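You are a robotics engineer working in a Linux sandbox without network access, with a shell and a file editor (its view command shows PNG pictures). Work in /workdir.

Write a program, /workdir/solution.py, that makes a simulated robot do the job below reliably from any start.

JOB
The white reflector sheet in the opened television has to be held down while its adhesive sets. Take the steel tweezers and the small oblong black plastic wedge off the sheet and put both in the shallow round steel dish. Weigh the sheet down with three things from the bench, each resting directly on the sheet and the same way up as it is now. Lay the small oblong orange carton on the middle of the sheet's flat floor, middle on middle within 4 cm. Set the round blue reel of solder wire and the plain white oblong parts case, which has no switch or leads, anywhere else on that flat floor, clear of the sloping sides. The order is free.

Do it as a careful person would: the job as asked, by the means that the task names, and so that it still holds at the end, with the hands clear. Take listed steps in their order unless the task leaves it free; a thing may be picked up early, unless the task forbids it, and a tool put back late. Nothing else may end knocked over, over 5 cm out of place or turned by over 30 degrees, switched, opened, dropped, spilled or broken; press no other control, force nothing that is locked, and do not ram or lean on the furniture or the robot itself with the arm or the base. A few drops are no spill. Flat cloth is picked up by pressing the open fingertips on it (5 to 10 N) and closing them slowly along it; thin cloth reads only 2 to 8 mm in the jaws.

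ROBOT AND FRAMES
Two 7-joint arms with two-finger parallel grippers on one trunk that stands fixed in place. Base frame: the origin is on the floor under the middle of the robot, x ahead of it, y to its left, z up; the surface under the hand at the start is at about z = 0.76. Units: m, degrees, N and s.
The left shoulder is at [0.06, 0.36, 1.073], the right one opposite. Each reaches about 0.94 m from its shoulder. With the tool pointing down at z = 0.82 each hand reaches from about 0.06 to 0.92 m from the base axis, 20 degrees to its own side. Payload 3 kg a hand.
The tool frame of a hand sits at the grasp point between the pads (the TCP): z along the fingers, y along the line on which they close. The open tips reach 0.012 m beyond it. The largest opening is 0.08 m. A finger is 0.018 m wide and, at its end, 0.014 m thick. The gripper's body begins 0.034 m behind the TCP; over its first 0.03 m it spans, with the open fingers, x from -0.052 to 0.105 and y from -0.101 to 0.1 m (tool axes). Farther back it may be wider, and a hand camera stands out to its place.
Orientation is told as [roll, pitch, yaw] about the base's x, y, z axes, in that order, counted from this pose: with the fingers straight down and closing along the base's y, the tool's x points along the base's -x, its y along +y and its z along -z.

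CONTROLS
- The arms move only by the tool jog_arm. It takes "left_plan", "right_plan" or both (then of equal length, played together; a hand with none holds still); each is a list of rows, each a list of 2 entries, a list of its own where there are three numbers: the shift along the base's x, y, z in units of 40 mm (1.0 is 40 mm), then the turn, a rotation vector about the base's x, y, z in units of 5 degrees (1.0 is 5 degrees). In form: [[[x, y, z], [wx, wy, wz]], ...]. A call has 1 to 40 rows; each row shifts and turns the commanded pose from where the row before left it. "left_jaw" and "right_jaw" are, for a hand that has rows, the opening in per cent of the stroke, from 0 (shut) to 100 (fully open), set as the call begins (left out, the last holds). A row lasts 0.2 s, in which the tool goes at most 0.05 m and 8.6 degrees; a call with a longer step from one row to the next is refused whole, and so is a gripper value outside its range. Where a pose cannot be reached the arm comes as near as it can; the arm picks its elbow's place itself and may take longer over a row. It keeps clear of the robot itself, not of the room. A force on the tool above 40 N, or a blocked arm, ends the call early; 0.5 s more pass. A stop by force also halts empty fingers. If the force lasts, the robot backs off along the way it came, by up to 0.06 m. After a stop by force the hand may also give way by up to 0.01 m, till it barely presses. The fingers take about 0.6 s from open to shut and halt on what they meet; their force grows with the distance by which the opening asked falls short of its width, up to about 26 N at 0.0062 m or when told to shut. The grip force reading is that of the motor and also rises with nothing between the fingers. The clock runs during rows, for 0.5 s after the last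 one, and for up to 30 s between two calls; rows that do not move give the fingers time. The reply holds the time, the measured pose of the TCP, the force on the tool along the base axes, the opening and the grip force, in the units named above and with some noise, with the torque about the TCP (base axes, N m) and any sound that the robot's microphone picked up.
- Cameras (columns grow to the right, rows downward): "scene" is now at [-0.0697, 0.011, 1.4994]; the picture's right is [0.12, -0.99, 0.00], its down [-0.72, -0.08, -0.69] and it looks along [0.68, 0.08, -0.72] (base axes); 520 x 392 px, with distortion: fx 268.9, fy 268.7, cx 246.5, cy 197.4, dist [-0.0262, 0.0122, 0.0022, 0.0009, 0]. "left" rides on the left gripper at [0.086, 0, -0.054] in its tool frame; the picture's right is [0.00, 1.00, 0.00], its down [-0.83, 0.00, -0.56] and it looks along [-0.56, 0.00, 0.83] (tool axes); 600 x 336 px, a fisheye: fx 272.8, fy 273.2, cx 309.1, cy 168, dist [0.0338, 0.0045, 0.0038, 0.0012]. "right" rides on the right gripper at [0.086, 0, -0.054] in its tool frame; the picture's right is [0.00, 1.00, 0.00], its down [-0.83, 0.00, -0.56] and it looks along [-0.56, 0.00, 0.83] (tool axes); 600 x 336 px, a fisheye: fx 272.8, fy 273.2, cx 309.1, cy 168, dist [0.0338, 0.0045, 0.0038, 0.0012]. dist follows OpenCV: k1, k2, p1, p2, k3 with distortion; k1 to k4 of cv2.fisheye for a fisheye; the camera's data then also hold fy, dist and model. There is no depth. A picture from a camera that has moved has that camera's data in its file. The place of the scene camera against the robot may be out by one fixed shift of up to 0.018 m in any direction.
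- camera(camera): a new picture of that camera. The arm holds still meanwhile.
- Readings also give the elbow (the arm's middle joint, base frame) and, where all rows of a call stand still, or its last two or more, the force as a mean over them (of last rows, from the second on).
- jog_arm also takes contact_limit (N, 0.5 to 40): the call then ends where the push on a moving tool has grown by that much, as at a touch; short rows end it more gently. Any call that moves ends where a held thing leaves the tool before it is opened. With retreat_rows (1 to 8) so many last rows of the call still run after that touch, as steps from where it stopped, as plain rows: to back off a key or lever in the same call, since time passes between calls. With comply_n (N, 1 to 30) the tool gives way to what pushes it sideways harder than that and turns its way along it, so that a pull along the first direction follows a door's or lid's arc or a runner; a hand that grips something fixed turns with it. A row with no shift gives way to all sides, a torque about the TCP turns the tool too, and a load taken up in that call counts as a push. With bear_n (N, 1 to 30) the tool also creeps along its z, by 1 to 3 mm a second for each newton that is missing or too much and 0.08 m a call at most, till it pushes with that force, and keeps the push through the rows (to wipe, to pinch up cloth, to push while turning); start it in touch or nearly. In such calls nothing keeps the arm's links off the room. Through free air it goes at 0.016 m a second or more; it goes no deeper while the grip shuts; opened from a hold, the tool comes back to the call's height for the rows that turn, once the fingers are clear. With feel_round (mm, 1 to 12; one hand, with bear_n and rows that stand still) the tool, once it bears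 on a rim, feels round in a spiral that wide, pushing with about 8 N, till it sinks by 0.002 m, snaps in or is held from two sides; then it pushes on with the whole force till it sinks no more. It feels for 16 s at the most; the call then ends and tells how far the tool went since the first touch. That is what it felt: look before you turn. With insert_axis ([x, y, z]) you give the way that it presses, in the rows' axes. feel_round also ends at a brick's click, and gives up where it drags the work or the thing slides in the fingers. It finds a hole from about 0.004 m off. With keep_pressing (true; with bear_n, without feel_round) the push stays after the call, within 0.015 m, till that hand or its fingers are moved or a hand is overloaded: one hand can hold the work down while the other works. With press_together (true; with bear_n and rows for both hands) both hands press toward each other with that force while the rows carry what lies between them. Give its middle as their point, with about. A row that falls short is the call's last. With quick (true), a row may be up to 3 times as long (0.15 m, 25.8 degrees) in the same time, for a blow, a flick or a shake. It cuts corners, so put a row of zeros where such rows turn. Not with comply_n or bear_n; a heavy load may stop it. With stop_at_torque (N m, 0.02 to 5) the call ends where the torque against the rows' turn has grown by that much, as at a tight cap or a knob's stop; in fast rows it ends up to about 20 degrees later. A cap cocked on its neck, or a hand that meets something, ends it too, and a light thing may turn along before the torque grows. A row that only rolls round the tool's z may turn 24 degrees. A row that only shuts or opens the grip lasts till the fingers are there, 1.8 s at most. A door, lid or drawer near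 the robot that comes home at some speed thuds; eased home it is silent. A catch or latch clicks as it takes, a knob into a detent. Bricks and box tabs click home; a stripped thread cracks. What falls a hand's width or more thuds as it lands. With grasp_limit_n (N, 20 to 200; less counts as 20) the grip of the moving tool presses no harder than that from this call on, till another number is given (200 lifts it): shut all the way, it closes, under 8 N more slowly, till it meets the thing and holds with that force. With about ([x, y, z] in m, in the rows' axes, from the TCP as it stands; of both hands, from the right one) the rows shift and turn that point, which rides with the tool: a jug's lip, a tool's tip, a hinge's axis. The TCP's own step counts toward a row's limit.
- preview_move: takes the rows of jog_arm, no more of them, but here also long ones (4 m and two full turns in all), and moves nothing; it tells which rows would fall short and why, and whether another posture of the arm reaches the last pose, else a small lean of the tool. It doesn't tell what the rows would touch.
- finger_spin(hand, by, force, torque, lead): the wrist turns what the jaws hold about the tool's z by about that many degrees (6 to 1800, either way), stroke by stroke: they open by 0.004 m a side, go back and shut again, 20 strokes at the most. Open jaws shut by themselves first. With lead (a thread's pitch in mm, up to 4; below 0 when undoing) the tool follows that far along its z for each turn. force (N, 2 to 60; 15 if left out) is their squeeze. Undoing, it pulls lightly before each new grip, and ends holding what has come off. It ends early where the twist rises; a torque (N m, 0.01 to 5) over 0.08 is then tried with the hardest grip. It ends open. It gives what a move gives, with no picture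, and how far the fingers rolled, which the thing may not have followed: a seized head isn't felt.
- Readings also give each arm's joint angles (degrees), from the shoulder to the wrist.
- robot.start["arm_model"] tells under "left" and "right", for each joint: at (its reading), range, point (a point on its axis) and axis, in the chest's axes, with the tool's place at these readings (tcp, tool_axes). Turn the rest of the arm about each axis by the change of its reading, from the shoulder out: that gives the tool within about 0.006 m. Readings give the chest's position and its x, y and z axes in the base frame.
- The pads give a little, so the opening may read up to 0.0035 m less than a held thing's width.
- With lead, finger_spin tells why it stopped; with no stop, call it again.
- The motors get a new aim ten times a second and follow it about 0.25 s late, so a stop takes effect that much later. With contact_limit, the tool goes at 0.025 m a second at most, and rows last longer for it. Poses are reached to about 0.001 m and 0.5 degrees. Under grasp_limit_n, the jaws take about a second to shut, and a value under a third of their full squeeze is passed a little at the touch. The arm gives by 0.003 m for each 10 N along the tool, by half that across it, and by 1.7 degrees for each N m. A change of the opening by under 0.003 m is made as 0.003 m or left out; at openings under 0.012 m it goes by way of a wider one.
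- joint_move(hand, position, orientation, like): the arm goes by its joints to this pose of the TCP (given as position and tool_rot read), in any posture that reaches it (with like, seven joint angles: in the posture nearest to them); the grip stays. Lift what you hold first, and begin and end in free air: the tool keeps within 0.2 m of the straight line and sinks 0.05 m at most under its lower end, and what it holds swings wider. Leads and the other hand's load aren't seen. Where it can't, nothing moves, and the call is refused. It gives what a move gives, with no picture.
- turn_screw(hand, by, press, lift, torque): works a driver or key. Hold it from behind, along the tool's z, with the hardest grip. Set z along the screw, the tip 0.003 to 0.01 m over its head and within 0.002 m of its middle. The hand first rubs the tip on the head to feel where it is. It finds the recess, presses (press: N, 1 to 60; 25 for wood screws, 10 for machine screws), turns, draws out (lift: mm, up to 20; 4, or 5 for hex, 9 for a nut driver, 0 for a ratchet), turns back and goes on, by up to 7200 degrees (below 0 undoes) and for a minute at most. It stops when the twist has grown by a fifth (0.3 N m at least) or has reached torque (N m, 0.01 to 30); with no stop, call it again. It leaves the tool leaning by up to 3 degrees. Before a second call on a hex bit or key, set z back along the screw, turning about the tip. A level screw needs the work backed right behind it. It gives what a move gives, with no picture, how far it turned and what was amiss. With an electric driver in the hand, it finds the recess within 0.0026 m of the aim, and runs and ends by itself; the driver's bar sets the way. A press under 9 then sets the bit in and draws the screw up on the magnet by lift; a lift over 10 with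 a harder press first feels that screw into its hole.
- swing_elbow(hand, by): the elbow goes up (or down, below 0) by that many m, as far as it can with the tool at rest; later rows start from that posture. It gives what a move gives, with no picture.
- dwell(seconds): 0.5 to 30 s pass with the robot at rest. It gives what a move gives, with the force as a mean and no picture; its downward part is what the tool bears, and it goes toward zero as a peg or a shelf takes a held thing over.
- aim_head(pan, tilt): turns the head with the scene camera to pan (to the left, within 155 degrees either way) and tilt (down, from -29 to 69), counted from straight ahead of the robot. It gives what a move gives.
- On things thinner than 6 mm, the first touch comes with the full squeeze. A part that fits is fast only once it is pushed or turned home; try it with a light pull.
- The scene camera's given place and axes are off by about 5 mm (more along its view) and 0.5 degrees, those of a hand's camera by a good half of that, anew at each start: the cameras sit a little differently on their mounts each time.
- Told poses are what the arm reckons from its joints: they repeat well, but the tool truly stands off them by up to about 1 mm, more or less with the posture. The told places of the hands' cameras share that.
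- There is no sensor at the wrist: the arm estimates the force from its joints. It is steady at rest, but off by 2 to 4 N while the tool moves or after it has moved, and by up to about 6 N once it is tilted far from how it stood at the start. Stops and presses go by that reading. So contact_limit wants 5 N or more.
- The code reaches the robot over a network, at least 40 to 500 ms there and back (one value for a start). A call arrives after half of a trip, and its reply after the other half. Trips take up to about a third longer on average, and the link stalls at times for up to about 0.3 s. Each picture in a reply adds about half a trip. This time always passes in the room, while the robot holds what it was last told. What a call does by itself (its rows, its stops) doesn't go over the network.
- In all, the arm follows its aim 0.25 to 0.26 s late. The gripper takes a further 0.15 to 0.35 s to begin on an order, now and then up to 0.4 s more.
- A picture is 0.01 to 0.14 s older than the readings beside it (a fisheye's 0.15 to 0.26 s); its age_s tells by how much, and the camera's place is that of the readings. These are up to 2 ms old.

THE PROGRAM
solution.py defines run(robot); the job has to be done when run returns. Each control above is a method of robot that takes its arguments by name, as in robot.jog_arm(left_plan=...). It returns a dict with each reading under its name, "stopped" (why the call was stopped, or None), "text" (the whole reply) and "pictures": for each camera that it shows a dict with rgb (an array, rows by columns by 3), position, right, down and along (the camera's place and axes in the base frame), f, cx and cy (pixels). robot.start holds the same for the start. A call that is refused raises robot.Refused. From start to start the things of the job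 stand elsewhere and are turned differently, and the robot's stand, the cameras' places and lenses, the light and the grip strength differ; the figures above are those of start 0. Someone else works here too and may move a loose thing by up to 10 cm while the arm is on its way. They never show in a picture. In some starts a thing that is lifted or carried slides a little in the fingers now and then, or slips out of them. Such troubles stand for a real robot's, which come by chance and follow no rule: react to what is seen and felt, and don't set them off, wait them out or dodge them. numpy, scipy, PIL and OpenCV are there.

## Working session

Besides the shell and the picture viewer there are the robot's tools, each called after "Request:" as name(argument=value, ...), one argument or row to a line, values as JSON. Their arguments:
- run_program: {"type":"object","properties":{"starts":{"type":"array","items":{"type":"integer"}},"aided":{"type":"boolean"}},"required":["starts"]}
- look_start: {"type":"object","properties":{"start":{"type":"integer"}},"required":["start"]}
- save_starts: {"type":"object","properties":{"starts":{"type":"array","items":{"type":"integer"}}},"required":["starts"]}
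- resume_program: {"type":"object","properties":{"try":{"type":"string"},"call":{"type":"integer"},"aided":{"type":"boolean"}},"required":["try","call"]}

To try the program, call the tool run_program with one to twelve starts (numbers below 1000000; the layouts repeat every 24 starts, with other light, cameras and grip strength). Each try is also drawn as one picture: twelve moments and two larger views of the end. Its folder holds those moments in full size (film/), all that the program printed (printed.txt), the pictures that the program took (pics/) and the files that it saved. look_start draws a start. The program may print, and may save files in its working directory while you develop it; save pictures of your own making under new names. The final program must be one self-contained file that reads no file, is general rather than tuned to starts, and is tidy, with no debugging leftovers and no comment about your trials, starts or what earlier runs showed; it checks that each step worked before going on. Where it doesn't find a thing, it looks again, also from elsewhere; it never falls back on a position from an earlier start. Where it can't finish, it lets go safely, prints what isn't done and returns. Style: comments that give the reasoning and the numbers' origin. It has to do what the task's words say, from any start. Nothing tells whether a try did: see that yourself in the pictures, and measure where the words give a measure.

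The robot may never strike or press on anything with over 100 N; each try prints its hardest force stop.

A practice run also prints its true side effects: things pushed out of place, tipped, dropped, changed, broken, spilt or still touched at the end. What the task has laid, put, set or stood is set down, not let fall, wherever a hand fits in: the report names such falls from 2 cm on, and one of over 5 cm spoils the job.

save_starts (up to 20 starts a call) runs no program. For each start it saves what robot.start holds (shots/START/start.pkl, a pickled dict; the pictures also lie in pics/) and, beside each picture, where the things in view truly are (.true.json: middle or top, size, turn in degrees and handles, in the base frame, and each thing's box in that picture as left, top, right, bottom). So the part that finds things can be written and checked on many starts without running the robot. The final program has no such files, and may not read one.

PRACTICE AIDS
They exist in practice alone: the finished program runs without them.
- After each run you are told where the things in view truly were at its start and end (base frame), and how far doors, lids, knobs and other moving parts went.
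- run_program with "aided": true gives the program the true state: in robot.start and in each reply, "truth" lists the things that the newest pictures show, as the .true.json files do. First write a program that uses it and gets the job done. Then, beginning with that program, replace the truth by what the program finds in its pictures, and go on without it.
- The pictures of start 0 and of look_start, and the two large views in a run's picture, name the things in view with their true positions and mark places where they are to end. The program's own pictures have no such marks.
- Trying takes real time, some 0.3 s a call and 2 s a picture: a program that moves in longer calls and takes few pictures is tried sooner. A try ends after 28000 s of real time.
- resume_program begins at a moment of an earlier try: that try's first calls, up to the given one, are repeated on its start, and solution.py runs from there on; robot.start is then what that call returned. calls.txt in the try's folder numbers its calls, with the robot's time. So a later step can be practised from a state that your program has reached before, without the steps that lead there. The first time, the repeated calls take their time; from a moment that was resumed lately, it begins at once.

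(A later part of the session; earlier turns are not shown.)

```bash
cd /workdir && cat src/a_model.py src/colours.py
```

```text
"""Clear the reflector sheet of an opened television and weigh it down.

The head camera finds the television and the hand cameras find everything
else, by fitting each thing's known outline and colour to a rectified picture.
Every thing then goes through one cycle: look from just above it, grip, carry
low, set down by touch, look again. What is not where it belongs after that
look (moved by someone, missed, slipped out) goes through the cycle anew.

Units are m, degrees and N, in the base frame. Sizes of things were measured on
the things themselves; those of the robot come from its description.
"""
from dataclasses import dataclass, field, replace
from itertools import product

import cv2
import numpy as np
from scipy.spatial.transform import Rotation

# ------------------------------------------------------------------ the bench

BENCH_Z = 0.761             # between the bare top (0.760) and the blanket (0.762)
FLOOR_Z = 0.772             # the sheet's flat floor
SHEET_EDGE_Z = 0.809        # where the sloping sides meet the black frame
FRAME_Z = 0.814             # top of that frame, the highest thing to cross
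FLOOR_HALF = np.array([0.298, 0.122])   # half sizes, along and across the set
SHEET_HALF = np.array([0.349, 0.200])
FRAME_HALF = np.array([0.364, 0.211])
# Two rows of LED lenses stand through the floor, 0.088 to each side of its
# middle. Between them a thing rests on the sheet and on nothing else.
BAND_HALF = np.array([0.280, 0.070])
FLOOR_SHIFT = 0.005         # the near side is steeper, so the floor lies this much nearer

DISH_FLOOR_Z = 0.766
DISH_FLOOR_R = 0.039
# The tweezers are longer than the dish is wide. They lie in it with the joined
# end on its floor and the points over the rim: 0.020 of rise in 0.085.
TWEEZERS_PITCH = 14.0


class Trouble(Exception):
    """A step did not work out; the text says which."""


def unit(angle):
    return np.array([np.cos(np.radians(angle)), np.sin(np.radians(angle))])


def bearing(vector):
    return float(np.degrees(np.arctan2(vector[1], vector[0])))


def norm(vector):
    return np.linalg.norm(vector, axis=-1)


def ramp(value, zero, one):
    """0 where value is at or beyond `zero`, 1 at or beyond `one`, linear between."""
    return np.clip((value - zero) / (one - zero), 0.0, 1.0)


def oblong(length, width):
    return np.array([[1, 1], [-1, 1], [-1, -1], [1, -1]]) * [length / 2, width / 2]


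def disc(diameter):
    return np.array([unit(a) for a in range(0, 360, 18)]) * diameter / 2


def pointed(half_outline):
    """A whole outline from its left half, listed from the point to the blunt end."""
    half = np.array(half_outline)
    return np.vstack([half, half[:0:-1] * [1, -1]])


#COLOURS


@dataclass(eq=False)
class Thing:
    name: str
    outline: np.ndarray     # seen from above, counter-clockwise, long axis along x
    height: float
    period: int             # the turn after which it looks the same; 0 if round
    colour: object
    inner_edges: tuple = ()     # more (outline, height) that show from above

    @property
    def edges(self):
        return ((self.outline, self.height),) + self.inner_edges

    @property
    def length(self):
        return float(np.ptp(self.outline[:, 0]))

    @property
    def width(self):
        return float(np.ptp(self.outline[:, 1]))


WEDGE = Thing("black wedge", oblong(0.032, 0.009), 0.008, 180, black)
TWEEZERS = Thing("steel tweezers",
                 pointed([[0.0635, 0], [0.036, 0.004], [0.015, 0.005], [-0.0625, 0.0043]]),
                 0.005, 360, steel)
CARTON = Thing("orange carton", oblong(0.110, 0.040), 0.026, 180, orange)
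REEL = Thing("reel of solder wire", disc(0.054), 0.026, 0, blue)
CASE = Thing("white parts case", oblong(0.118, 0.049), 0.029, 180, white)
DISH = Thing("steel dish", disc(0.103), 0.024, 0, steel,
             ((disc(2 * DISH_FLOOR_R), DISH_FLOOR_Z - BENCH_Z),))
SMALL = (WEDGE, TWEEZERS)
WEIGHTS = (CARTON, REEL, CASE)


@dataclass
class Place:
    """Where something lies: its middle and the direction of its long axis."""
    xy: np.ndarray
    yaw: float = 0.0
    score: float = 0.0      # how well the picture agreed, 0 to 1

    @property
    def axes(self):
        return np.array([unit(self.yaw), unit(self.yaw + 90)])

    def to_local(self, xy):
        return (xy - self.xy) @ self.axes.T

    def to_base(self, local):
        return self.xy + np.asarray(local) @ self.axes


@dataclass
class Surface:
    """Something to lie on: its height at given points, and which of them it takes in."""
    z: object
    holds: object


class Bench:
    """What is known of the bench: the television and the things last seen."""

    def __init__(self, sheet):
        self.sheet = sheet
        self.at = {}

    @property
    def floor(self):
        across = self.sheet.axes[1]
        away = across * np.sign(across[0])
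        return Place(self.sheet.xy - FLOOR_SHIFT * away, self.sheet.yaw)

    def sheet_z(self, xy, margin=0.0):
        up_the_side = ramp(np.abs(self.sheet.to_local(xy)) + margin, FLOOR_HALF, SHEET_HALF).max(axis=-1)
        return FLOOR_Z + up_the_side * (SHEET_EDGE_Z - FLOOR_Z)

    def within(self, half, xy):
        return (np.abs(self.sheet.to_local(xy)) < half).all(axis=-1)

    def ground(self, xy, margin=0.0):
        """Height of bench or television under xy, the walls thickened by margin."""
        return np.where(self.within(SHEET_HALF - margin, xy), self.sheet_z(xy, margin),
                        np.where(self.within(FRAME_HALF + margin, xy), FRAME_Z, BENCH_Z))

    def surfaces(self, thing, eye):
        """Where a camera at eye may see the thing lie."""
        def on_the_bench(xy):       # and not behind the television
            sight = xy + (eye[:2] - xy) * (FRAME_Z - BENCH_Z - thing.height) / (eye[2] - BENCH_Z - thing.height)
            return ~self.within(FRAME_HALF + thing.width / 2 - 0.005, xy) & ~self.within(FRAME_HALF + 0.005, sight)

        found = [Surface(lambda xy: BENCH_Z, on_the_bench)]
        if thing is not DISH:
            found.append(Surface(self.sheet_z, lambda xy: self.within(FLOOR_HALF + [0.01, 0.04], xy)))
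        if self.in_dish(thing):
            place = self.at[thing]
            slope = np.tan(np.radians(TWEEZERS_PITCH)) * (thing is TWEEZERS)
            found.append(Surface(lambda xy: DISH_FLOOR_Z + slope * (place.to_local(xy)[..., 0] + thing.length / 2),
                                 lambda xy: self.gap(DISH, xy) < 0))
        return found

    def gap(self, thing, xy, place=None):
        """Distance from xy to the thing's footprint, below 0 inside it."""
        local = (place or self.at[thing]).to_local(xy)
        if not thing.period:
            return norm(local) - thing.width / 2
        return (np.abs(local) - [thing.length / 2, thing.width / 2]).max(axis=-1)

    def headroom(self, points, ignore, margin=0.005):
        """Least height of the points over all that stands within margin of them.

        The margin covers what the hand cameras are off by (about 0.003).
        """
        xy = points[:, :2]
        top = self.ground(xy, 2 * margin)
        for thing, place in self.at.items():
            if thing not in ignore:
                height = self.support(thing) + thing.height
                top = np.where(self.gap(thing, xy) < margin, np.maximum(top, height), top)
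        return float((points[:, 2] - top).min())

    def in_dish(self, thing):
        # The middle must be well inside the rim, or the tweezers would tip out over it.
        return (thing in SMALL and thing in self.at and DISH in self.at
                and self.gap(DISH, self.at[thing].xy) < -0.008)

    def support(self, thing):
        return DISH_FLOOR_Z if self.in_dish(thing) else float(self.ground(self.at[thing].xy))

    def band_margin(self, thing, place):
        """How far the whole footprint keeps inside the free band of the floor."""
        return float((BAND_HALF - np.abs(self.floor.to_local(place.to_base(thing.outline)))).min())

    def is_done(self, thing):
        if thing not in self.at:
            return False
        if thing in SMALL:
            return bool(self.in_dish(thing))
        place = self.at[thing]
        off_middle = norm(place.xy - self.floor.xy)
        # The lenses begin 0.007 outside the band, which leaves 0.003 for measuring.
        if self.band_margin(thing, place) < -0.003:
            return False
        if thing is CARTON:
            return bool(off_middle < 0.025)     # 0.04 is allowed; the rest is for measuring
        return self.is_done(CARTON) or bool(self.gap(thing, self.floor.xy) > CARTON.length / 2)
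# How much a pixel looks like each material, 0 to 1. The channels come scaled so
# that the sheet reads 1, which takes out most of the light's and the camera's
# cast. The limits are wide, as an overexposed camera shows no true white.

def orange(r, g, b):
    # Carton: g/r 0.5, b/r 0.3. Wood has g/r 0.7; in red cloth and plastic b exceeds g.
    return ramp(g / r, 0.72, 0.64) * ramp((g - b) / r, -0.01, 0.05) * ramp(r, 0.22, 0.35)


def blue(r, g, b):
    # Flange: r/b 0.3 at b 0.7, paler where it shines. The blanket's stripes stay under b 0.3.
    return ramp(r / b, 0.80, 0.65) * ramp(b, 0.25, 0.40)


def grey(r, g, b):
    return ramp(np.abs(r - b) / g, 0.50, 0.35)


def white(r, g, b):
    return grey(r, g, b) * ramp(g, 0.40, 0.55)


def steel(r, g, b):
    # It mirrors the room, from 0.2 up. The black tester probe, as large as the tweezers, reads 0.1.
    return grey(r, g, b) * ramp(g, 0.13, 0.22)


def black(r, g, b):
    return ramp(np.maximum(r, b), 0.50, 0.32) * ramp(np.abs(r - b), 0.09, 0.05)
```

```bash
cd /workdir && cat src/b_vision.py
```

```text
# --------------------------------------------------------------------- seeing

DARK = 0.08                 # added before taking logarithms, or black would be all noise


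class Picture:
    """One camera picture, with its lens and its colours scaled to white."""

    def __init__(self, data, white=None):
        self.data = data
        self.position = np.asarray(data["position"], float)
        self.axes = np.array([data["right"], data["down"], data["along"]], float)
        rgb = np.asarray(data["rgb"], np.float32)
        if white is None:       # sheet or diffuser plate fill the brightest sixth of such a view
            light = rgb.sum(axis=2)
            white = np.median(rgb[light >= np.percentile(light, 84)], axis=0)
        self.white = white
        self.rgb = np.maximum(rgb / white, 0.01).astype(np.float32)
        self.valid = np.ones(rgb.shape[:2], np.uint8)

    def project(self, points):
        """Column and row of base-frame points, by OpenCV's two lens models."""
        x, y, z = np.moveaxis((points - self.position) @ self.axes.T, -1, 0)
        k = self.data["dist"]
        if self.data["model"] == "fisheye":
            off_axis = np.hypot(x, y) + 1e-9
            angle = np.arctan2(off_axis, z)
            scale = angle * np.polyval([k[3], k[2], k[1], k[0], 1], angle ** 2) / off_axis
            u, v = x * scale, y * scale
        else:
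            x, y = x / np.maximum(z, 0.01), y / np.maximum(z, 0.01)
            r2 = np.minimum(x * x + y * y, 3.0)     # the polynomial holds only within the picture
            scale = np.polyval([k[4], k[1], k[0], 1], r2)
            u = x * scale + 2 * k[2] * x * y + k[3] * (r2 + 2 * x * x)
            v = y * scale + 2 * k[3] * x * y + k[2] * (r2 + 2 * y * y)
        return np.stack([self.data["cx"] + self.data["f"] * u,
                         self.data["cy"] + self.data["fy"] * v], axis=-1).astype(np.float32)

    def hide_hand(self, pose, opening):
        """Mark the fingers and the fisheye's dark corners as no evidence."""
        rows, columns = np.indices(self.valid.shape)
        self.valid[np.hypot(columns - self.data["cx"], rows - self.data["cy"]) > 1.1 * self.data["f"]] = 0
        pad = product((-0.009, 0.009), (0.0, 0.014), (-0.009, 0.012))
        shank = product((-0.009, 0.009), ((0.006, 0.0), (0.016, 0.0), (0.010, -0.04), (0.027, -0.04)))
        for corners in (list(pad), [(x, y, z) for x, (y, z) in shank]):
            for side in (-1, 1):
                pixels = self.project(pose.to_base(np.add(corners, [0, opening / 2, 0]) * [1, side, 1]))
                cv2.fillConvexPoly(self.valid, cv2.convexHull(pixels.round().astype(np.int32)), 0)

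    def aim(self, z):
        """Where the camera's axis meets the level z."""
        return (self.position + self.axes[2] * (z - self.position[2]) / self.axes[2, 2])[:2]

    def sample(self, xy, z):
        """Colour at a 2-D array of points, and whether the picture shows each."""
        pixels = self.project(np.dstack([xy, np.broadcast_to(z, xy.shape[:2])]))
        return (cv2.remap(self.rgb, pixels, None, cv2.INTER_LINEAR, borderMode=cv2.BORDER_REPLICATE),
                cv2.remap(self.valid, pixels, None, cv2.INTER_NEAREST).astype(np.float32))


def grid(low, high, cell):
    """Points from corner to corner; rows run along the base's x, columns along its y."""
    return np.dstack(np.meshgrid(*(np.arange(a, b, cell) for a, b in zip(low, high)), indexing="ij"))


def edge_points(outline, piece, count):
    """The outline cut into pieces: count points on each, and each piece's outward normal."""
    points, normals = [], []
    for a, b in zip(outline, np.roll(outline, -1, axis=0)):
        pieces = int(np.ceil(norm(b - a) / piece))
        parts = (np.arange(pieces * count) + 0.5) / (pieces * count)
        points += list((a + np.outer(parts, b - a)).reshape(pieces, count, 2))
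        normals += [unit(bearing(b - a) - 90)] * pieces
    return np.array(points), np.array(normals)


def placed(local, poses):
    """Local points (n, 2) for each of the poses (m, 4: x, y, yaw, scale), as (m, n, 2)."""
    cos, sin = unit(poses[:, 2:3]) * poses[:, 3:]
    return np.dstack([poses[:, :1] + cos * local[:, 0] - sin * local[:, 1],
                      poses[:, 1:2] + sin * local[:, 0] + cos * local[:, 1]])


def climb(score, place, shift, turn, rounds):
    """Refine a place on ever finer grids; score rates an array of poses.

    The size is refined too, by up to 7 %: a camera that sits a few millimetres
    off along its view shows everything a little too large or too small.
    """
    best = np.append(place.xy, [place.yaw, 1.0])
    steps = np.array(list(product(range(-2, 3), range(-2, 3), range(-1, 2) if turn else [0], range(-1, 2))))
    for level in range(rounds):
        poses = best + steps * [shift, shift, turn, 0.03] * 0.6 ** level
        scores = score(poses)
        best = poses[scores.argmax()]
    place = Place(best[:2], float(best[2]), float(scores.max()))
    place.scale = best[3] #DEV
    return place


def sheet_scores(picture, poses, depths):
    """The share of the sheet's outline that is white within and black without.

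    The frame reads under 0.2 of the sheet; the wood round the diffuser plate,
    which is as large and as white, reads about 0.6 in red.
    """
    points, normals = edge_points(oblong(*2 * SHEET_HALF), 0.03, 1)
    total = 0
    for depth in depths:
        inner, seen_in = picture.sample(placed(points[:, 0] - depth * normals, poses), SHEET_EDGE_Z)
        outer, seen_out = picture.sample(placed(points[:, 0] + depth * normals, poses), SHEET_EDGE_Z)
        light, dark = inner.min(axis=2), outer.max(axis=2)
        total += (ramp(light, 0.3, 0.5) * ramp(dark / light, 0.6, 0.3) * seen_in * seen_out).mean(axis=1)
    return total / len(depths)


def fit_sheet(picture, guess):
    place = climb(lambda poses: sheet_scores(picture, poses, (0.008, 0.02, 0.04)), guess, 0.015, 3.5, 3)
    place = climb(lambda poses: sheet_scores(picture, poses, (0.003, 0.006, 0.01)), place, 0.004, 0.8, 4)
    return place if place.score > 0.35 else None    # an arm may hide half of it


def find_sheet(picture):
    """Try the sheet everywhere on the bench, then refine the best few."""
    poses = np.array(list(product(np.arange(0.25, 0.9, 0.03), np.arange(-0.7, 0.7, 0.03), range(0, 180, 10), [1])))
    scores = np.concatenate([sheet_scores(picture, part, (0.025,)) for part in np.array_split(poses, 10)])
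    fits = [fit_sheet(picture, Place(pose[:2], pose[2])) for pose in poses[np.argsort(-scores)[:6]]]
    return max(filter(None, fits), key=lambda place: place.score, default=None)


def likely_places(picture, thing, surface, xy, radius):
    """The best few places for the thing's top, from a picture rectified at its height.

    An edge counts by its direction rather than its strength, since that of the
    white case on the white sheet is a step of only 3 %. Doubling the angle
    makes opposite steps agree, and lets cloth and wood grain cancel out.
    """
    def allowed(points):
        return surface.holds(points) & (norm(points - xy) < radius)

    coarse = grid(xy - radius, xy + radius, 0.005)
    coarse = coarse[allowed(coarse) & (picture.sample(coarse, surface.z(coarse) + thing.height)[1] > 0)]
    if not len(coarse):
        return []
    margin = thing.length / 2 + 0.008
    points = grid(coarse.min(axis=0) - margin, coarse.max(axis=0) + margin, 0.001)
    rgb, seen = picture.sample(points, surface.z(points) + thing.height)
    rgb = cv2.GaussianBlur(rgb, (0, 0), 1.0)
    dx, dy = np.gradient(np.log(rgb + DARK), axis=(0, 1))
    weight = seen / ((dx * dx + dy * dy).sum(axis=2) + 0.012 ** 2)     # half at a step of 2 %
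    layers = [(dx * dx - dy * dy).sum(axis=2) * weight, (2 * dx * dy).sum(axis=2) * weight,
              thing.colour(*np.moveaxis(rgb, 2, 0)) * seen]
    # From here on a cell is 0.002.
    *edges, colour = [cv2.GaussianBlur(layer, (0, 0), 1.2)[::2, ::2].astype(np.float32) for layer in layers]
    points = points[::2, ::2]
    rim, normals = edge_points(thing.outline, 0.001, 1)
    reach = round(margin / 0.002)
    best, best_yaw = np.zeros(colour.shape), np.zeros(colour.shape)
    for yaw in range(0, 180, 6) if thing.period else [0]:
        frame = Place(np.zeros(2), yaw)
        cells = (frame.to_base(rim[:, 0]) / 0.002).round().astype(np.int32) + reach
        nx, ny = frame.to_base(normals).T
        kernels = np.zeros((3, 2 * reach + 1, 2 * reach + 1), np.float32)
        np.add.at(kernels[0], tuple(cells.T), (nx * nx - ny * ny) / len(rim))
        np.add.at(kernels[1], tuple(cells.T), 2 * nx * ny / len(rim))
        cv2.fillPoly(kernels[2], [cells[:, ::-1]], 1.0)
        score = (sum(cv2.filter2D(layer, -1, kernel) for layer, kernel in zip(edges, kernels))
                 * cv2.filter2D(colour, -1, kernels[2] / kernels[2].sum()))
        best_yaw[score > best] = yaw
        best = np.maximum(best, score)
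    best *= allowed(points)
    places = []
    while len(places) < 8 and best.max() > (places[0].score / 2 if places else 0.08):
        peak = np.unravel_index(best.argmax(), best.shape)
        places.append(Place(points[peak], best_yaw[peak], best[peak]))
        cv2.circle(best, (int(peak[1]), int(peak[0])), reach // 3, 0, -1)
    return places


def outline_scores(picture, thing, surface, poses):
    """How sharply an even face ends all along the thing's edges, 0 to 1.

    On each piece of an edge, the step across it is set against the step just
    inside it. Texture, soft shadows and noise give about the same for both.
    The ends are rated apart from the sides, or any stripe would pass.
    """
    middle = poses[:, :2].mean(axis=0)
    pixel = norm(np.append(middle, surface.z(middle)) - picture.position) / picture.data["f"]
    depths = np.array([-3, -1, 1]) * max(1.2 * pixel, 0.0009)
    total = 0
    for outline, height in thing.edges:
        points, normals = edge_points(outline, 0.013, 5)
        xy = placed((points + depths[:, None, None, None] * normals[:, None]).reshape(-1, 2), poses)
        rgb, seen = picture.sample(xy, surface.z(xy) + height)
        deep, inner, outer = np.log(rgb.reshape(len(poses), 3, -1, 5, 3).mean(axis=3) + DARK).swapaxes(0, 1)
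        step, clutter = norm(outer - inner), norm(inner - deep) + 0.015
        pieces = np.sqrt(np.maximum(step - clutter, 0) / (step + clutter))
        pieces = np.where(seen.reshape(len(poses), 3, -1, 5).all(axis=(1, 3)), pieces, 0.3)
        ends, sides = (pieces @ normals ** 2 / (normals ** 2).sum(axis=0)).T
        total += sides * (0.4 + 0.6 * ends)
    return total / len(thing.edges)


def fit_thing(picture, thing, surface, guess):
    """Refine a likely place. Its score then stands for both outline and colour."""
    def scores(poses):
        return outline_scores(picture, thing, surface, poses)

    turn = 0.25 / thing.length if thing.period else 0     # moves the ends by 0.002
    place = climb(scores, guess, 0.0012, turn, 2)
    # The long sides say little about where the ends are, or which end is which.
    starts = np.array([[*place.to_base([along, 0]), place.yaw + flip, scale] for along, flip, scale in product(
        np.linspace(-0.016, 0.016, 33), (0, 180) if thing.period == 360 else (0,), (0.97, 1, 1.03))])
    start = starts[scores(starts).argmax()]
    place = climb(scores, Place(start[:2], start[2]), 0.0012, turn, 5)
    rim = edge_points(thing.outline, 0.005, 1)[0][:, 0]
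    inside = place.to_base([0.25 * rim, 0.5 * rim, 0.75 * rim])
    rgb, _ = picture.sample(inside, surface.z(inside) + thing.height)
    place.dev = (guess.score, place.score, thing.colour(*np.moveaxis(rgb, 2, 0)).mean(), np.median(rgb.reshape(-1,3),axis=0), surface.z(place.to_base(thing.outline))+thing.height) #DEV
    place.score *= float(ramp(thing.colour(*np.moveaxis(rgb, 2, 0)).mean(), 0.1, 0.6))
    return place


def find_thing(picture, thing, surfaces, xy, radius):
    """Where the picture shows the thing within radius of xy, or None."""
    fits = [fit_thing(picture, thing, surface, guess) for surface in surfaces
            for guess in likely_places(picture, thing, surface, xy, radius)]
    picture.fits = fits #DEV
    return max((place for place in fits if place.score > 0.4), key=lambda place: place.score, default=None)
```

```bash
cd /workdir && cat src/c_arm.py src/d_plan.py
```

```text
# ------------------------------------------------------------------- the arms

OPEN = 0.080                # the largest opening
TIP = 0.012                 # the fingertips reach this far beyond the TCP
FINGER = 0.014              # and are this thick
# Things are carried, and looked at, with the TCP at this height: a held box
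# passes 0.02 over the frame, and what lies below is in the middle of the picture.
CARRY_Z = 0.860
HOVER = 0.030               # over a grip's pose: the tips are then 0.012 over the highest thing
# Upper arm and forearm span 0.720 when straight; 0.003 less keeps the elbow bent.
ARM_SPAN = 0.717
WRIST_BACK, WRIST_ASIDE = 0.207, 0.088      # from the TCP to the wrist's centre
UPRIGHT_REACH = 0.795       # from the shoulder, fingers straight down, by these figures
# Nearer to the shoulder than this the elbow is folded to its stop and has to swing out.
FOLDED_REACH = 0.32
DOWN = np.diag([-1.0, 1.0, -1.0])           # tool axes at roll = pitch = yaw = 0
STILL = [[0.0, 0.0, 0.0], [0.0, 0.0, 0.0]]


@dataclass
class Pose:
    """A pose of the TCP. Yaw counts on past 180, as the wrist's last joint does."""
    xy: np.ndarray
    z: float
    yaw: float
    # The way the fingers point off the vertical: a level direction times degrees.
    lean: np.ndarray = field(default_factory=lambda: np.zeros(2))

    @property
    def position(self):
        return np.append(self.xy, self.z)

    @property
    def turn(self):
        swing = Rotation.from_rotvec([self.lean[1], -self.lean[0], 0], degrees=True)
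        return swing * Rotation.from_euler("z", self.yaw, degrees=True)

    def to_base(self, tool_points):
        return self.position + np.asarray(tool_points) @ (self.turn.as_matrix() @ DOWN).T

    def at(self, z):
        return replace(self, z=z)

    def overhead(self):
        """At carrying height, without a lean that would turn the camera away from the ground."""
        return Pose(self.xy, CARRY_Z, self.yaw, self.lean * (self.lean @ unit(self.yaw) < 0))


def hand_points(opening):
    """Points on the hand's underside in the tool frame: (fingers, body with camera)."""
    half = opening / 2
    profile = [(half, TIP), (half + FINGER / 2, TIP), (half + FINGER, TIP), (half + 0.027, -0.020)]
    fingers = [(x, side * y, z) for x in (-0.009, 0, 0.009) for side in (-1, 1) for y, z in profile]
    body = list(product((-0.052, -0.02, 0.01, 0.035), np.linspace(-0.101, 0.101, 17), [-0.034]))
    camera = list(product(np.linspace(0.05, 0.105, 5), (-0.02, 0, 0.02), [-0.034]))
    return np.array(fingers), np.array(body + camera)


class Arm:
    def __init__(self, robot, side):
        self.robot, self.side = robot, side
        self.sign = 1 if side == "left" else -1
        self.reply = robot.start
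        shoulder = np.add(self.reply["chest position"], self.reply["arm_model"][side]["point"][0])
        self.shoulder, self.shoulder_z = shoulder[:2], shoulder[2]
        self.pose = self.measured_pose()
        self.held = None
        self.white = None       # what its camera shows for white, once it has seen some

    @property
    def opening(self):
        return self.reply[f"{self.side}_width"]

    def measured_pose(self):
        position = np.array(self.reply[f"{self.side}_position"])
        turn = Rotation.from_euler("xyz", self.reply[f"{self.side}_tool_rot"], degrees=True)
        fingers = turn.apply([0, 0, -1])
        lean = unit(bearing(fingers)) * np.degrees(np.arccos(min(1.0, -fingers[2])))
        pose = Pose(position[:2], position[2], 0.0, lean)
        yaw = bearing((pose.turn.inv() * turn).apply([1, 0, 0]))
        # The last joint tells which of the equal angles the wrist is really wound to.
        wound = self.heading(pose.xy) + self.sign * self.reply[f"{self.side}_joint angles"][6]
        return replace(pose, yaw=yaw + 360 * round((wound - yaw) / 360))

    def heading(self, xy):
        return bearing(xy - self.shoulder)

    def radius(self, xy):
        return norm(xy - self.shoulder)

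    def reach(self, z, lean):
        """How far from the shoulder the TCP gets with the fingers leaning outward."""
        cos, sin = unit(lean)
        drop = self.shoulder_z - (z + WRIST_BACK * cos - WRIST_ASIDE * sin)
        return np.sqrt(ARM_SPAN ** 2 - drop ** 2) + WRIST_BACK * sin + WRIST_ASIDE * cos

    def wound(self, pose):
        """The pose with its yaw as near as can be to the middle of the last joint (-45)."""
        middle = self.heading(pose.xy) - self.sign * 45
        return replace(pose, yaw=pose.yaw + 360 * round((middle - pose.yaw) / 360))

    def strain(self, pose):
        """A cost for a wound pose: near 0 where it is easy, infinite out of reach."""
        radius = self.radius(pose.to_base([0, 0, -WRIST_BACK])[:2])
        twist = abs(pose.yaw - self.heading(pose.xy) + self.sign * 45)
        # The joint goes 164 each way; a swung elbow uses up to 15 of that.
        if radius > UPRIGHT_REACH or twist > 150:
            return np.inf
        return float(ramp(radius, 0.74, UPRIGHT_REACH) + 8 * ramp(radius, FOLDED_REACH, 0.2)
                     + ramp(twist, 120, 150) + twist / 600)

    def rows(self, start, end, step, turn):
        """Rows from start to end: straight, but round the shoulder, with soft ends."""
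        angle = abs(end.yaw - start.yaw) + norm(end.lean - start.lean)
        count = int(np.ceil(max(norm(end.position - start.position) / step, angle / turn, 1)))
        nearest = min(self.radius(start.xy), self.radius(end.xy), FOLDED_REACH)
        rows, last = [], start
        for part in np.append((np.arange(count) + 0.5) / count, 1.0):
            xy = start.xy + part * (end.xy - start.xy)
            xy = self.shoulder + unit(self.heading(xy)) * max(self.radius(xy), nearest)
            pose = Pose(xy, start.z + part * (end.z - start.z), start.yaw + part * (end.yaw - start.yaw),
                        start.lean + part * (end.lean - start.lean))
            spin = (pose.turn * last.turn.inv()).as_rotvec(degrees=True)
            rows.append([((pose.position - last.position) / 0.04).tolist(), (spin / 5).tolist()])
            last = pose
        return rows

    def can_follow(self, poses):
        """Ask the robot whether this chain of poses is in reach and clear of itself."""
        chain = [self.pose] + poses
        rows = [row for a, b in zip(chain, chain[1:]) for row in self.rows(a, b, 0.15, 45)]
        try:
            return "fall short" not in self.robot.preview_move(**{f"{self.side}_plan": rows})["text"]
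        except self.robot.Refused:
            return False

    def play(self, rows, end, opening=None, **options):
        """Run rows that lead to end. False if the robot stopped them early."""
        if opening is not None:
            options[f"{self.side}_jaw"] = float(np.clip(100 * opening / OPEN, 0, 100))
        for first in range(0, len(rows), 40):
            self.reply = self.robot.jog_arm(**{f"{self.side}_plan": rows[first:first + 40]}, **options)
            self.pose = self.measured_pose()
            if self.reply["stopped"]:
                return False
        # Rows add to the commanded pose, which the reading misses by about
        # 0.001: count on from the commanded one as long as the two agree.
        if self.is_at(end, 0.0025, 1.2):
            self.pose = end
        return True

    def is_at(self, pose, distance, angle):
        return (norm(self.pose.position - pose.position) < distance
                and np.degrees((self.pose.turn * pose.turn.inv()).magnitude()) < angle)

    def move(self, pose, opening=None):
        """Go through free air; more gently with a thing in the fingers."""
        step, turn = (0.028, 6.0) if self.held else (0.040, 8.0)
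        for _ in range(2):      # a second go takes up what a long move fell short by
            finished = self.play(self.rows(self.pose, pose, step, turn), pose, opening)
            self.check_hold()
            if not finished:
                raise Trouble(f"the {self.side} arm was stopped: {self.reply['stopped']}")
            if self.is_at(pose, 0.004, 2.5):
                return
        raise Trouble(f"the {self.side} arm did not get to its pose")

    def rise(self):
        if self.pose.z < CARRY_Z - 0.004:
            self.move(self.pose.at(CARRY_Z))

    def travel(self, pose, opening=None):
        self.rise()
        self.move(pose, opening)

    def park(self):
        """High up at its own side, out of the other arm's way and of the head's view."""
        pose = Pose(self.shoulder + 0.45 * unit(self.sign * 35), 1.08, self.sign * 20)
        if not self.is_at(pose, 0.01, 5):
            self.travel(pose)

    def feel_to(self, pose, force, step):
        """Move until the push on the tool has grown by force. True if it touched."""
        touched = not self.play(self.rows(self.pose, pose, step, 3.0), pose, contact_limit=force)
        self.check_hold()
        return touched

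    def touch_down(self, pose, beyond, force=5):
        """Go down to a touch expected at pose. Returns how much higher it ended.

        The force reading jumps by up to 4 N as the arm sets off, so the quick
        part stops at 10 N. The last 0.006 go at 0.005 m/s: with the stop 0.25 s
        late, that presses little more than a millimetre too far.
        """
        if not self.feel_to(pose.at(pose.z + 0.006), 10, 0.005):
            self.feel_to(pose.at(pose.z - beyond), force, 0.001)
        return self.pose.z - pose.z

    def slide_along(self, poses):
        """Follow the poses at 0.025 m/s, as far under or over them as the tool now is.

        Sliding a box takes about 5 N; at 18 N it has met something.
        """
        chain = [self.pose] + [pose.at(pose.z + self.pose.z - poses[0].z) for pose in poses[1:]]
        rows = [row for a, b in zip(chain, chain[1:]) for row in self.rows(a, b, 0.005, 2.0)]
        self.play(rows, chain[-1], contact_limit=18)

    def nudge(self, up):
        pose = self.pose.at(self.pose.z + up)
        self.play(self.rows(self.pose, pose, 0.002, 3.0), pose)

    def set_jaws(self, opening):
        # Five rows and the pause after them cover 0.75 s of delay and 0.6 s of stroke.
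        self.play([STILL] * 5, self.pose, opening)

    def check_hold(self):
        if self.held and (self.opening < 0.4 * self.held.width
                          or "left the" in (self.reply["stopped"] or "")):
            thing, self.held = self.held, None
            raise Slipped(thing, self.pose.xy)


class Slipped(Trouble):
    def __init__(self, thing, xy):
        super().__init__(f"the {thing.name} slipped out of the fingers")
        self.xy = xy


# ------------------------------------------------------------------- planning

@dataclass
class Grip:
    pose: Pose
    opening: float
    turn: float             # of the hand against the thing's long axis
    height: float           # of the TCP over the thing's underside
    cost: float


@dataclass
class Berth:
    """A way to set a held thing down."""
    place: Place
    pose: Pose
    short: float            # how much higher the hand has to stop to touch nothing else
    cost: float


def grip_point(thing):
    """Along the thing from its middle. The tweezers balance nearer their joined end."""
    return -0.004 if thing is TWEEZERS else 0.0


def hand_pose(thing, place, z, yaw):
    """The hand's pose for holding a thing that lies level at place.

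    A groove as wide as the reel's flange runs across each pad. A flange that
    got into it would stay on the opened finger, so the hand holds the reel
    tipped about the closing line, with its camera side up.
    """
    pitch = -22 if thing is REEL else 0
    return Pose(place.to_base([grip_point(thing), 0]), z, yaw, pitch * unit(yaw))


def release_opening(thing):
    """In the dish there is room for only 0.004 of play a side."""
    return thing.width + (0.008 if thing in SMALL else 0.024)


def lack_of_room(bench, pose, opening, ignore):
    """How much higher than pose the hand has to stay. Its body keeps 0.004 clear."""
    fingers, body = hand_points(opening)
    return max(0.0, -bench.headroom(pose.to_base(fingers), ignore),
               0.004 - bench.headroom(pose.to_base(body), ignore))


def grips(bench, arm, thing):
    """The ways this arm can take the thing from above, across its width, best first."""
    place, support = bench.at[thing], bench.support(thing)
    # Flat things are taken with the very tips, just off the ground. For the
    # others the tips stay 0.011 up: that clears a tester probe (0.009) beside
    # them, and puts the pads on the reel's upper flange. Any lower, a pad would
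    # jam between the flanges and take the reel along after opening.
    height = TIP + (0.0012 if thing in SMALL else 0.011)
    openings = (0.030, 0.022) if thing in SMALL else (OPEN, thing.width + 0.014)
    found = []
    for turn, opening in product(range(0, 360, 180 if thing.period else 15), openings):
        pose = arm.wound(hand_pose(thing, place, support + height, place.yaw + turn))
        short = lack_of_room(bench, pose, opening, [thing])
        cost = arm.strain(pose) + 200 * short + (0.5 if opening != openings[0] else 0)
        # Fingers that stay more than 0.010 higher would hold too little of a box.
        rise = 0.0 if thing in SMALL else min(short, 0.010)
        if np.isfinite(cost):
            found.append(Grip(pose.at(pose.z + rise), opening, turn, height + rise, cost))
    return sorted(found, key=lambda grip: grip.cost)


def dish_berths(bench, thing, grip):
    """The wedge goes a little to one side, so that the tweezers find room beside it."""
    for yaw in range(0, 360, 10):
        frame = Place(bench.at[DISH].xy, yaw)
        if thing is WEDGE:
            # Opened fingers span 0.023 each way: 0.011 aside leaves 0.005 to the wall.
            for aside in (-0.011, 0.011):
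                place = Place(frame.to_base([0, aside]), yaw)
                yield place, Pose(place.xy, DISH_FLOOR_Z + grip.height, yaw + grip.turn), 0.0
            continue
        cos, sin = unit(TWEEZERS_PITCH)
        along, up = np.append(cos * unit(yaw), sin), np.append(-sin * unit(yaw), cos)
        for aside in (-0.008, -0.004, 0.0, 0.004, 0.008):
            butt = np.append(frame.to_base([0.005 - DISH_FLOOR_R, aside]), DISH_FLOOR_Z)
            tcp = butt + along * (thing.length / 2 + grip_point(thing)) + up * grip.height
            spine = butt + np.outer(np.linspace(0, thing.length, 26), along)
            crowding = sum(bench.headroom(spine, [thing, DISH], m) < 0 for m in (0.004, 0.007, 0.010))
            yield (Place((butt + along * thing.length / 2)[:2], yaw),
                   Pose(tcp[:2], tcp[2], yaw + grip.turn, TWEEZERS_PITCH * unit(yaw)),
                   0.7 * crowding + 30 * abs(aside))


def floor_berths(bench, thing, grip):
    """Places on the line between the lens rows, cheaper the more room they leave.

    For a thing that belongs elsewhere they are a halfway stop, where the other
    arm can take it over.
    """
    floor = bench.floor
    others = [(other, place) for other, place in bench.at.items() if other is not thing]
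    if thing is not CARTON and not bench.is_done(CARTON):
        others.append((CARTON, floor))
    rim = np.vstack([edge_points(thing.outline, 0.02, 2)[0].reshape(-1, 2), [0, 0]])
    for along, turn in product(np.linspace(-0.24, 0.24, 49), range(0, 360, 90)):
        place = Place(floor.to_base([along, 0]), floor.yaw + turn)
        room = min([bench.band_margin(thing, place)]
                   + [bench.gap(other, place.to_base(rim), at).min() for other, at in others])
        if room < 0.005:
            continue
        cost = 4 * float(ramp(room, 0.04, 0.0))
        if thing is CARTON:
            cost += 0 if abs(along) < 0.005 else 20 + 50 * abs(along)
        elif thing in SMALL:
            cost += 40 + 10 * norm(place.xy - bench.at.get(DISH, floor).xy)
        else:
            cost += 0.25 - abs(along)       # outer places first: they leave room for the next
        yaw = place.yaw + (grip.turn if thing.period else 0)
        yield place, hand_pose(thing, place, FLOOR_Z + grip.height, yaw), cost


def berths(bench, arm, thing, grip, blocked=()):
    """The ways this arm can set the thing down from that grip, best first."""
    options = list(floor_berths(bench, thing, grip))
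    if thing in SMALL and DISH in bench.at:
        options += dish_berths(bench, thing, grip)
    found = []
    for place, pose, cost in options:
        pose = arm.wound(pose)
        cost += arm.strain(pose) + abs(pose.yaw - grip.pose.yaw) / 400
        if np.isfinite(cost) and all(norm(place.xy - xy) > 0.07 for xy in blocked):
            short = lack_of_room(bench, pose, release_opening(thing), [thing, DISH])
            found.append(Berth(place, pose, short, cost + 400 * short))
    return sorted(found, key=lambda berth: berth.cost)


def transfers(bench, arms, thing):
    """All (arm, grip, berth) that would move the thing, best first."""
    found = []
    for arm in arms:
        for grip in grips(bench, arm, thing)[:4]:
            found += [(arm, grip, berth) for berth in varied(berths(bench, arm, thing, grip))]
    return sorted(found, key=lambda way: way[1].cost + way[2].cost)


def varied(sorted_berths, count=4):
    """The best few that differ enough for one to work where another does not."""
    chosen = []
    for berth in sorted_berths:
        if all(norm(berth.pose.xy - c.pose.xy) > 0.08 or abs(berth.pose.yaw - c.pose.yaw) > 35
               for c in chosen):
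            chosen.append(berth)
            if len(chosen) == count:
                break
    return chosen


def drag_goal(bench, arm, thing):
    """The nearest free place where the arm can take the thing from straight above."""
    place = bench.at[thing]
    rim = place.to_base(edge_points(thing.outline, 0.02, 2)[0].reshape(-1, 2))
    inward = arm.heading(place.xy) + 180
    for distance, swerve in product(np.arange(0.02, 0.25, 0.005), (0, 15, -15, 30, -30, 45, -45, 60, -60)):
        shift = distance * unit(inward + swerve)
        if arm.radius(place.xy + shift) < UPRIGHT_REACH - 0.02:
            swept = np.vstack([rim + part * shift for part in (0.5, 0.75, 1.0)])
            swept = np.column_stack([swept, np.full(len(swept), bench.support(thing) + 0.003)])
            if bench.headroom(swept, [thing], 0.008) > 0:
                return place.xy + shift
    return None


def press_pose(arm, spot, top, opening, heading):
    """The tip of the outer finger on a spot, leaning no more than the reach asks for.

    The jaws open along the line from the shoulder, so that the outer finger
    reaches farthest. The inner one then hangs lower, in front of the box; by
    0.024 at most, as the box is 0.026 high. None if the spot is too far.
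    """
    leans = np.arange(4, 32)
    cos, sin = unit(leans)
    tcp_xy = spot - np.outer(opening / 2 * cos + TIP * sin, unit(heading))
    tcp_z = top - opening / 2 * sin + TIP * cos
    spare = np.where((opening + FINGER) * sin < 0.024, arm.reach(tcp_z, leans) - arm.radius(tcp_xy), -1.0)
    best = np.minimum(spare, 0.008).argmax()    # the first that leaves 0.008, else the most
    if spare[best] < -0.002:
        return None
    return arm.wound(Pose(tcp_xy[best], tcp_z[best], heading - arm.sign * 90, leans[best] * unit(heading)))


def drag_path(bench, arm, thing):
    """(opening, poses) that slide the thing toward upright reach, or None."""
    place, goal = bench.at[thing], drag_goal(bench, arm, thing)
    if goal is None:
        return None
    top = bench.support(thing) + thing.height
    offsets = product(np.linspace(-0.5, 0.5, 7) * (thing.length - thing.width), np.linspace(-0.012, 0.012, 7))
    for along, across in sorted(offsets, key=lambda offset: abs(offset[0]) + 20 * abs(offset[1])):
        spot = place.to_base([along, across])
        shift = goal - place.xy
        if abs(across) > 0.005:
            # Pulled far by its edge a box would roll over: fetch it 0.02, then press anew.
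            shift *= min(1.0, 0.02 / norm(shift))
        for opening in np.arange(0.032, OPEN, 0.008):
            poses = [press_pose(arm, spot + part * shift, top, opening, arm.heading(spot))
                     for part in np.linspace(0, 1, 9)]
            fingers, body = hand_points(opening)
            inner_finger = fingers[fingers[:, 1] * arm.sign < 0]
            if (all(poses) and bench.headroom(poses[0].to_base(inner_finger), [], 0.003) > 0
                    and all(bench.headroom(pose.to_base(body), [thing]) > 0.003 for pose in poses)):
                return opening, poses
    return None
```

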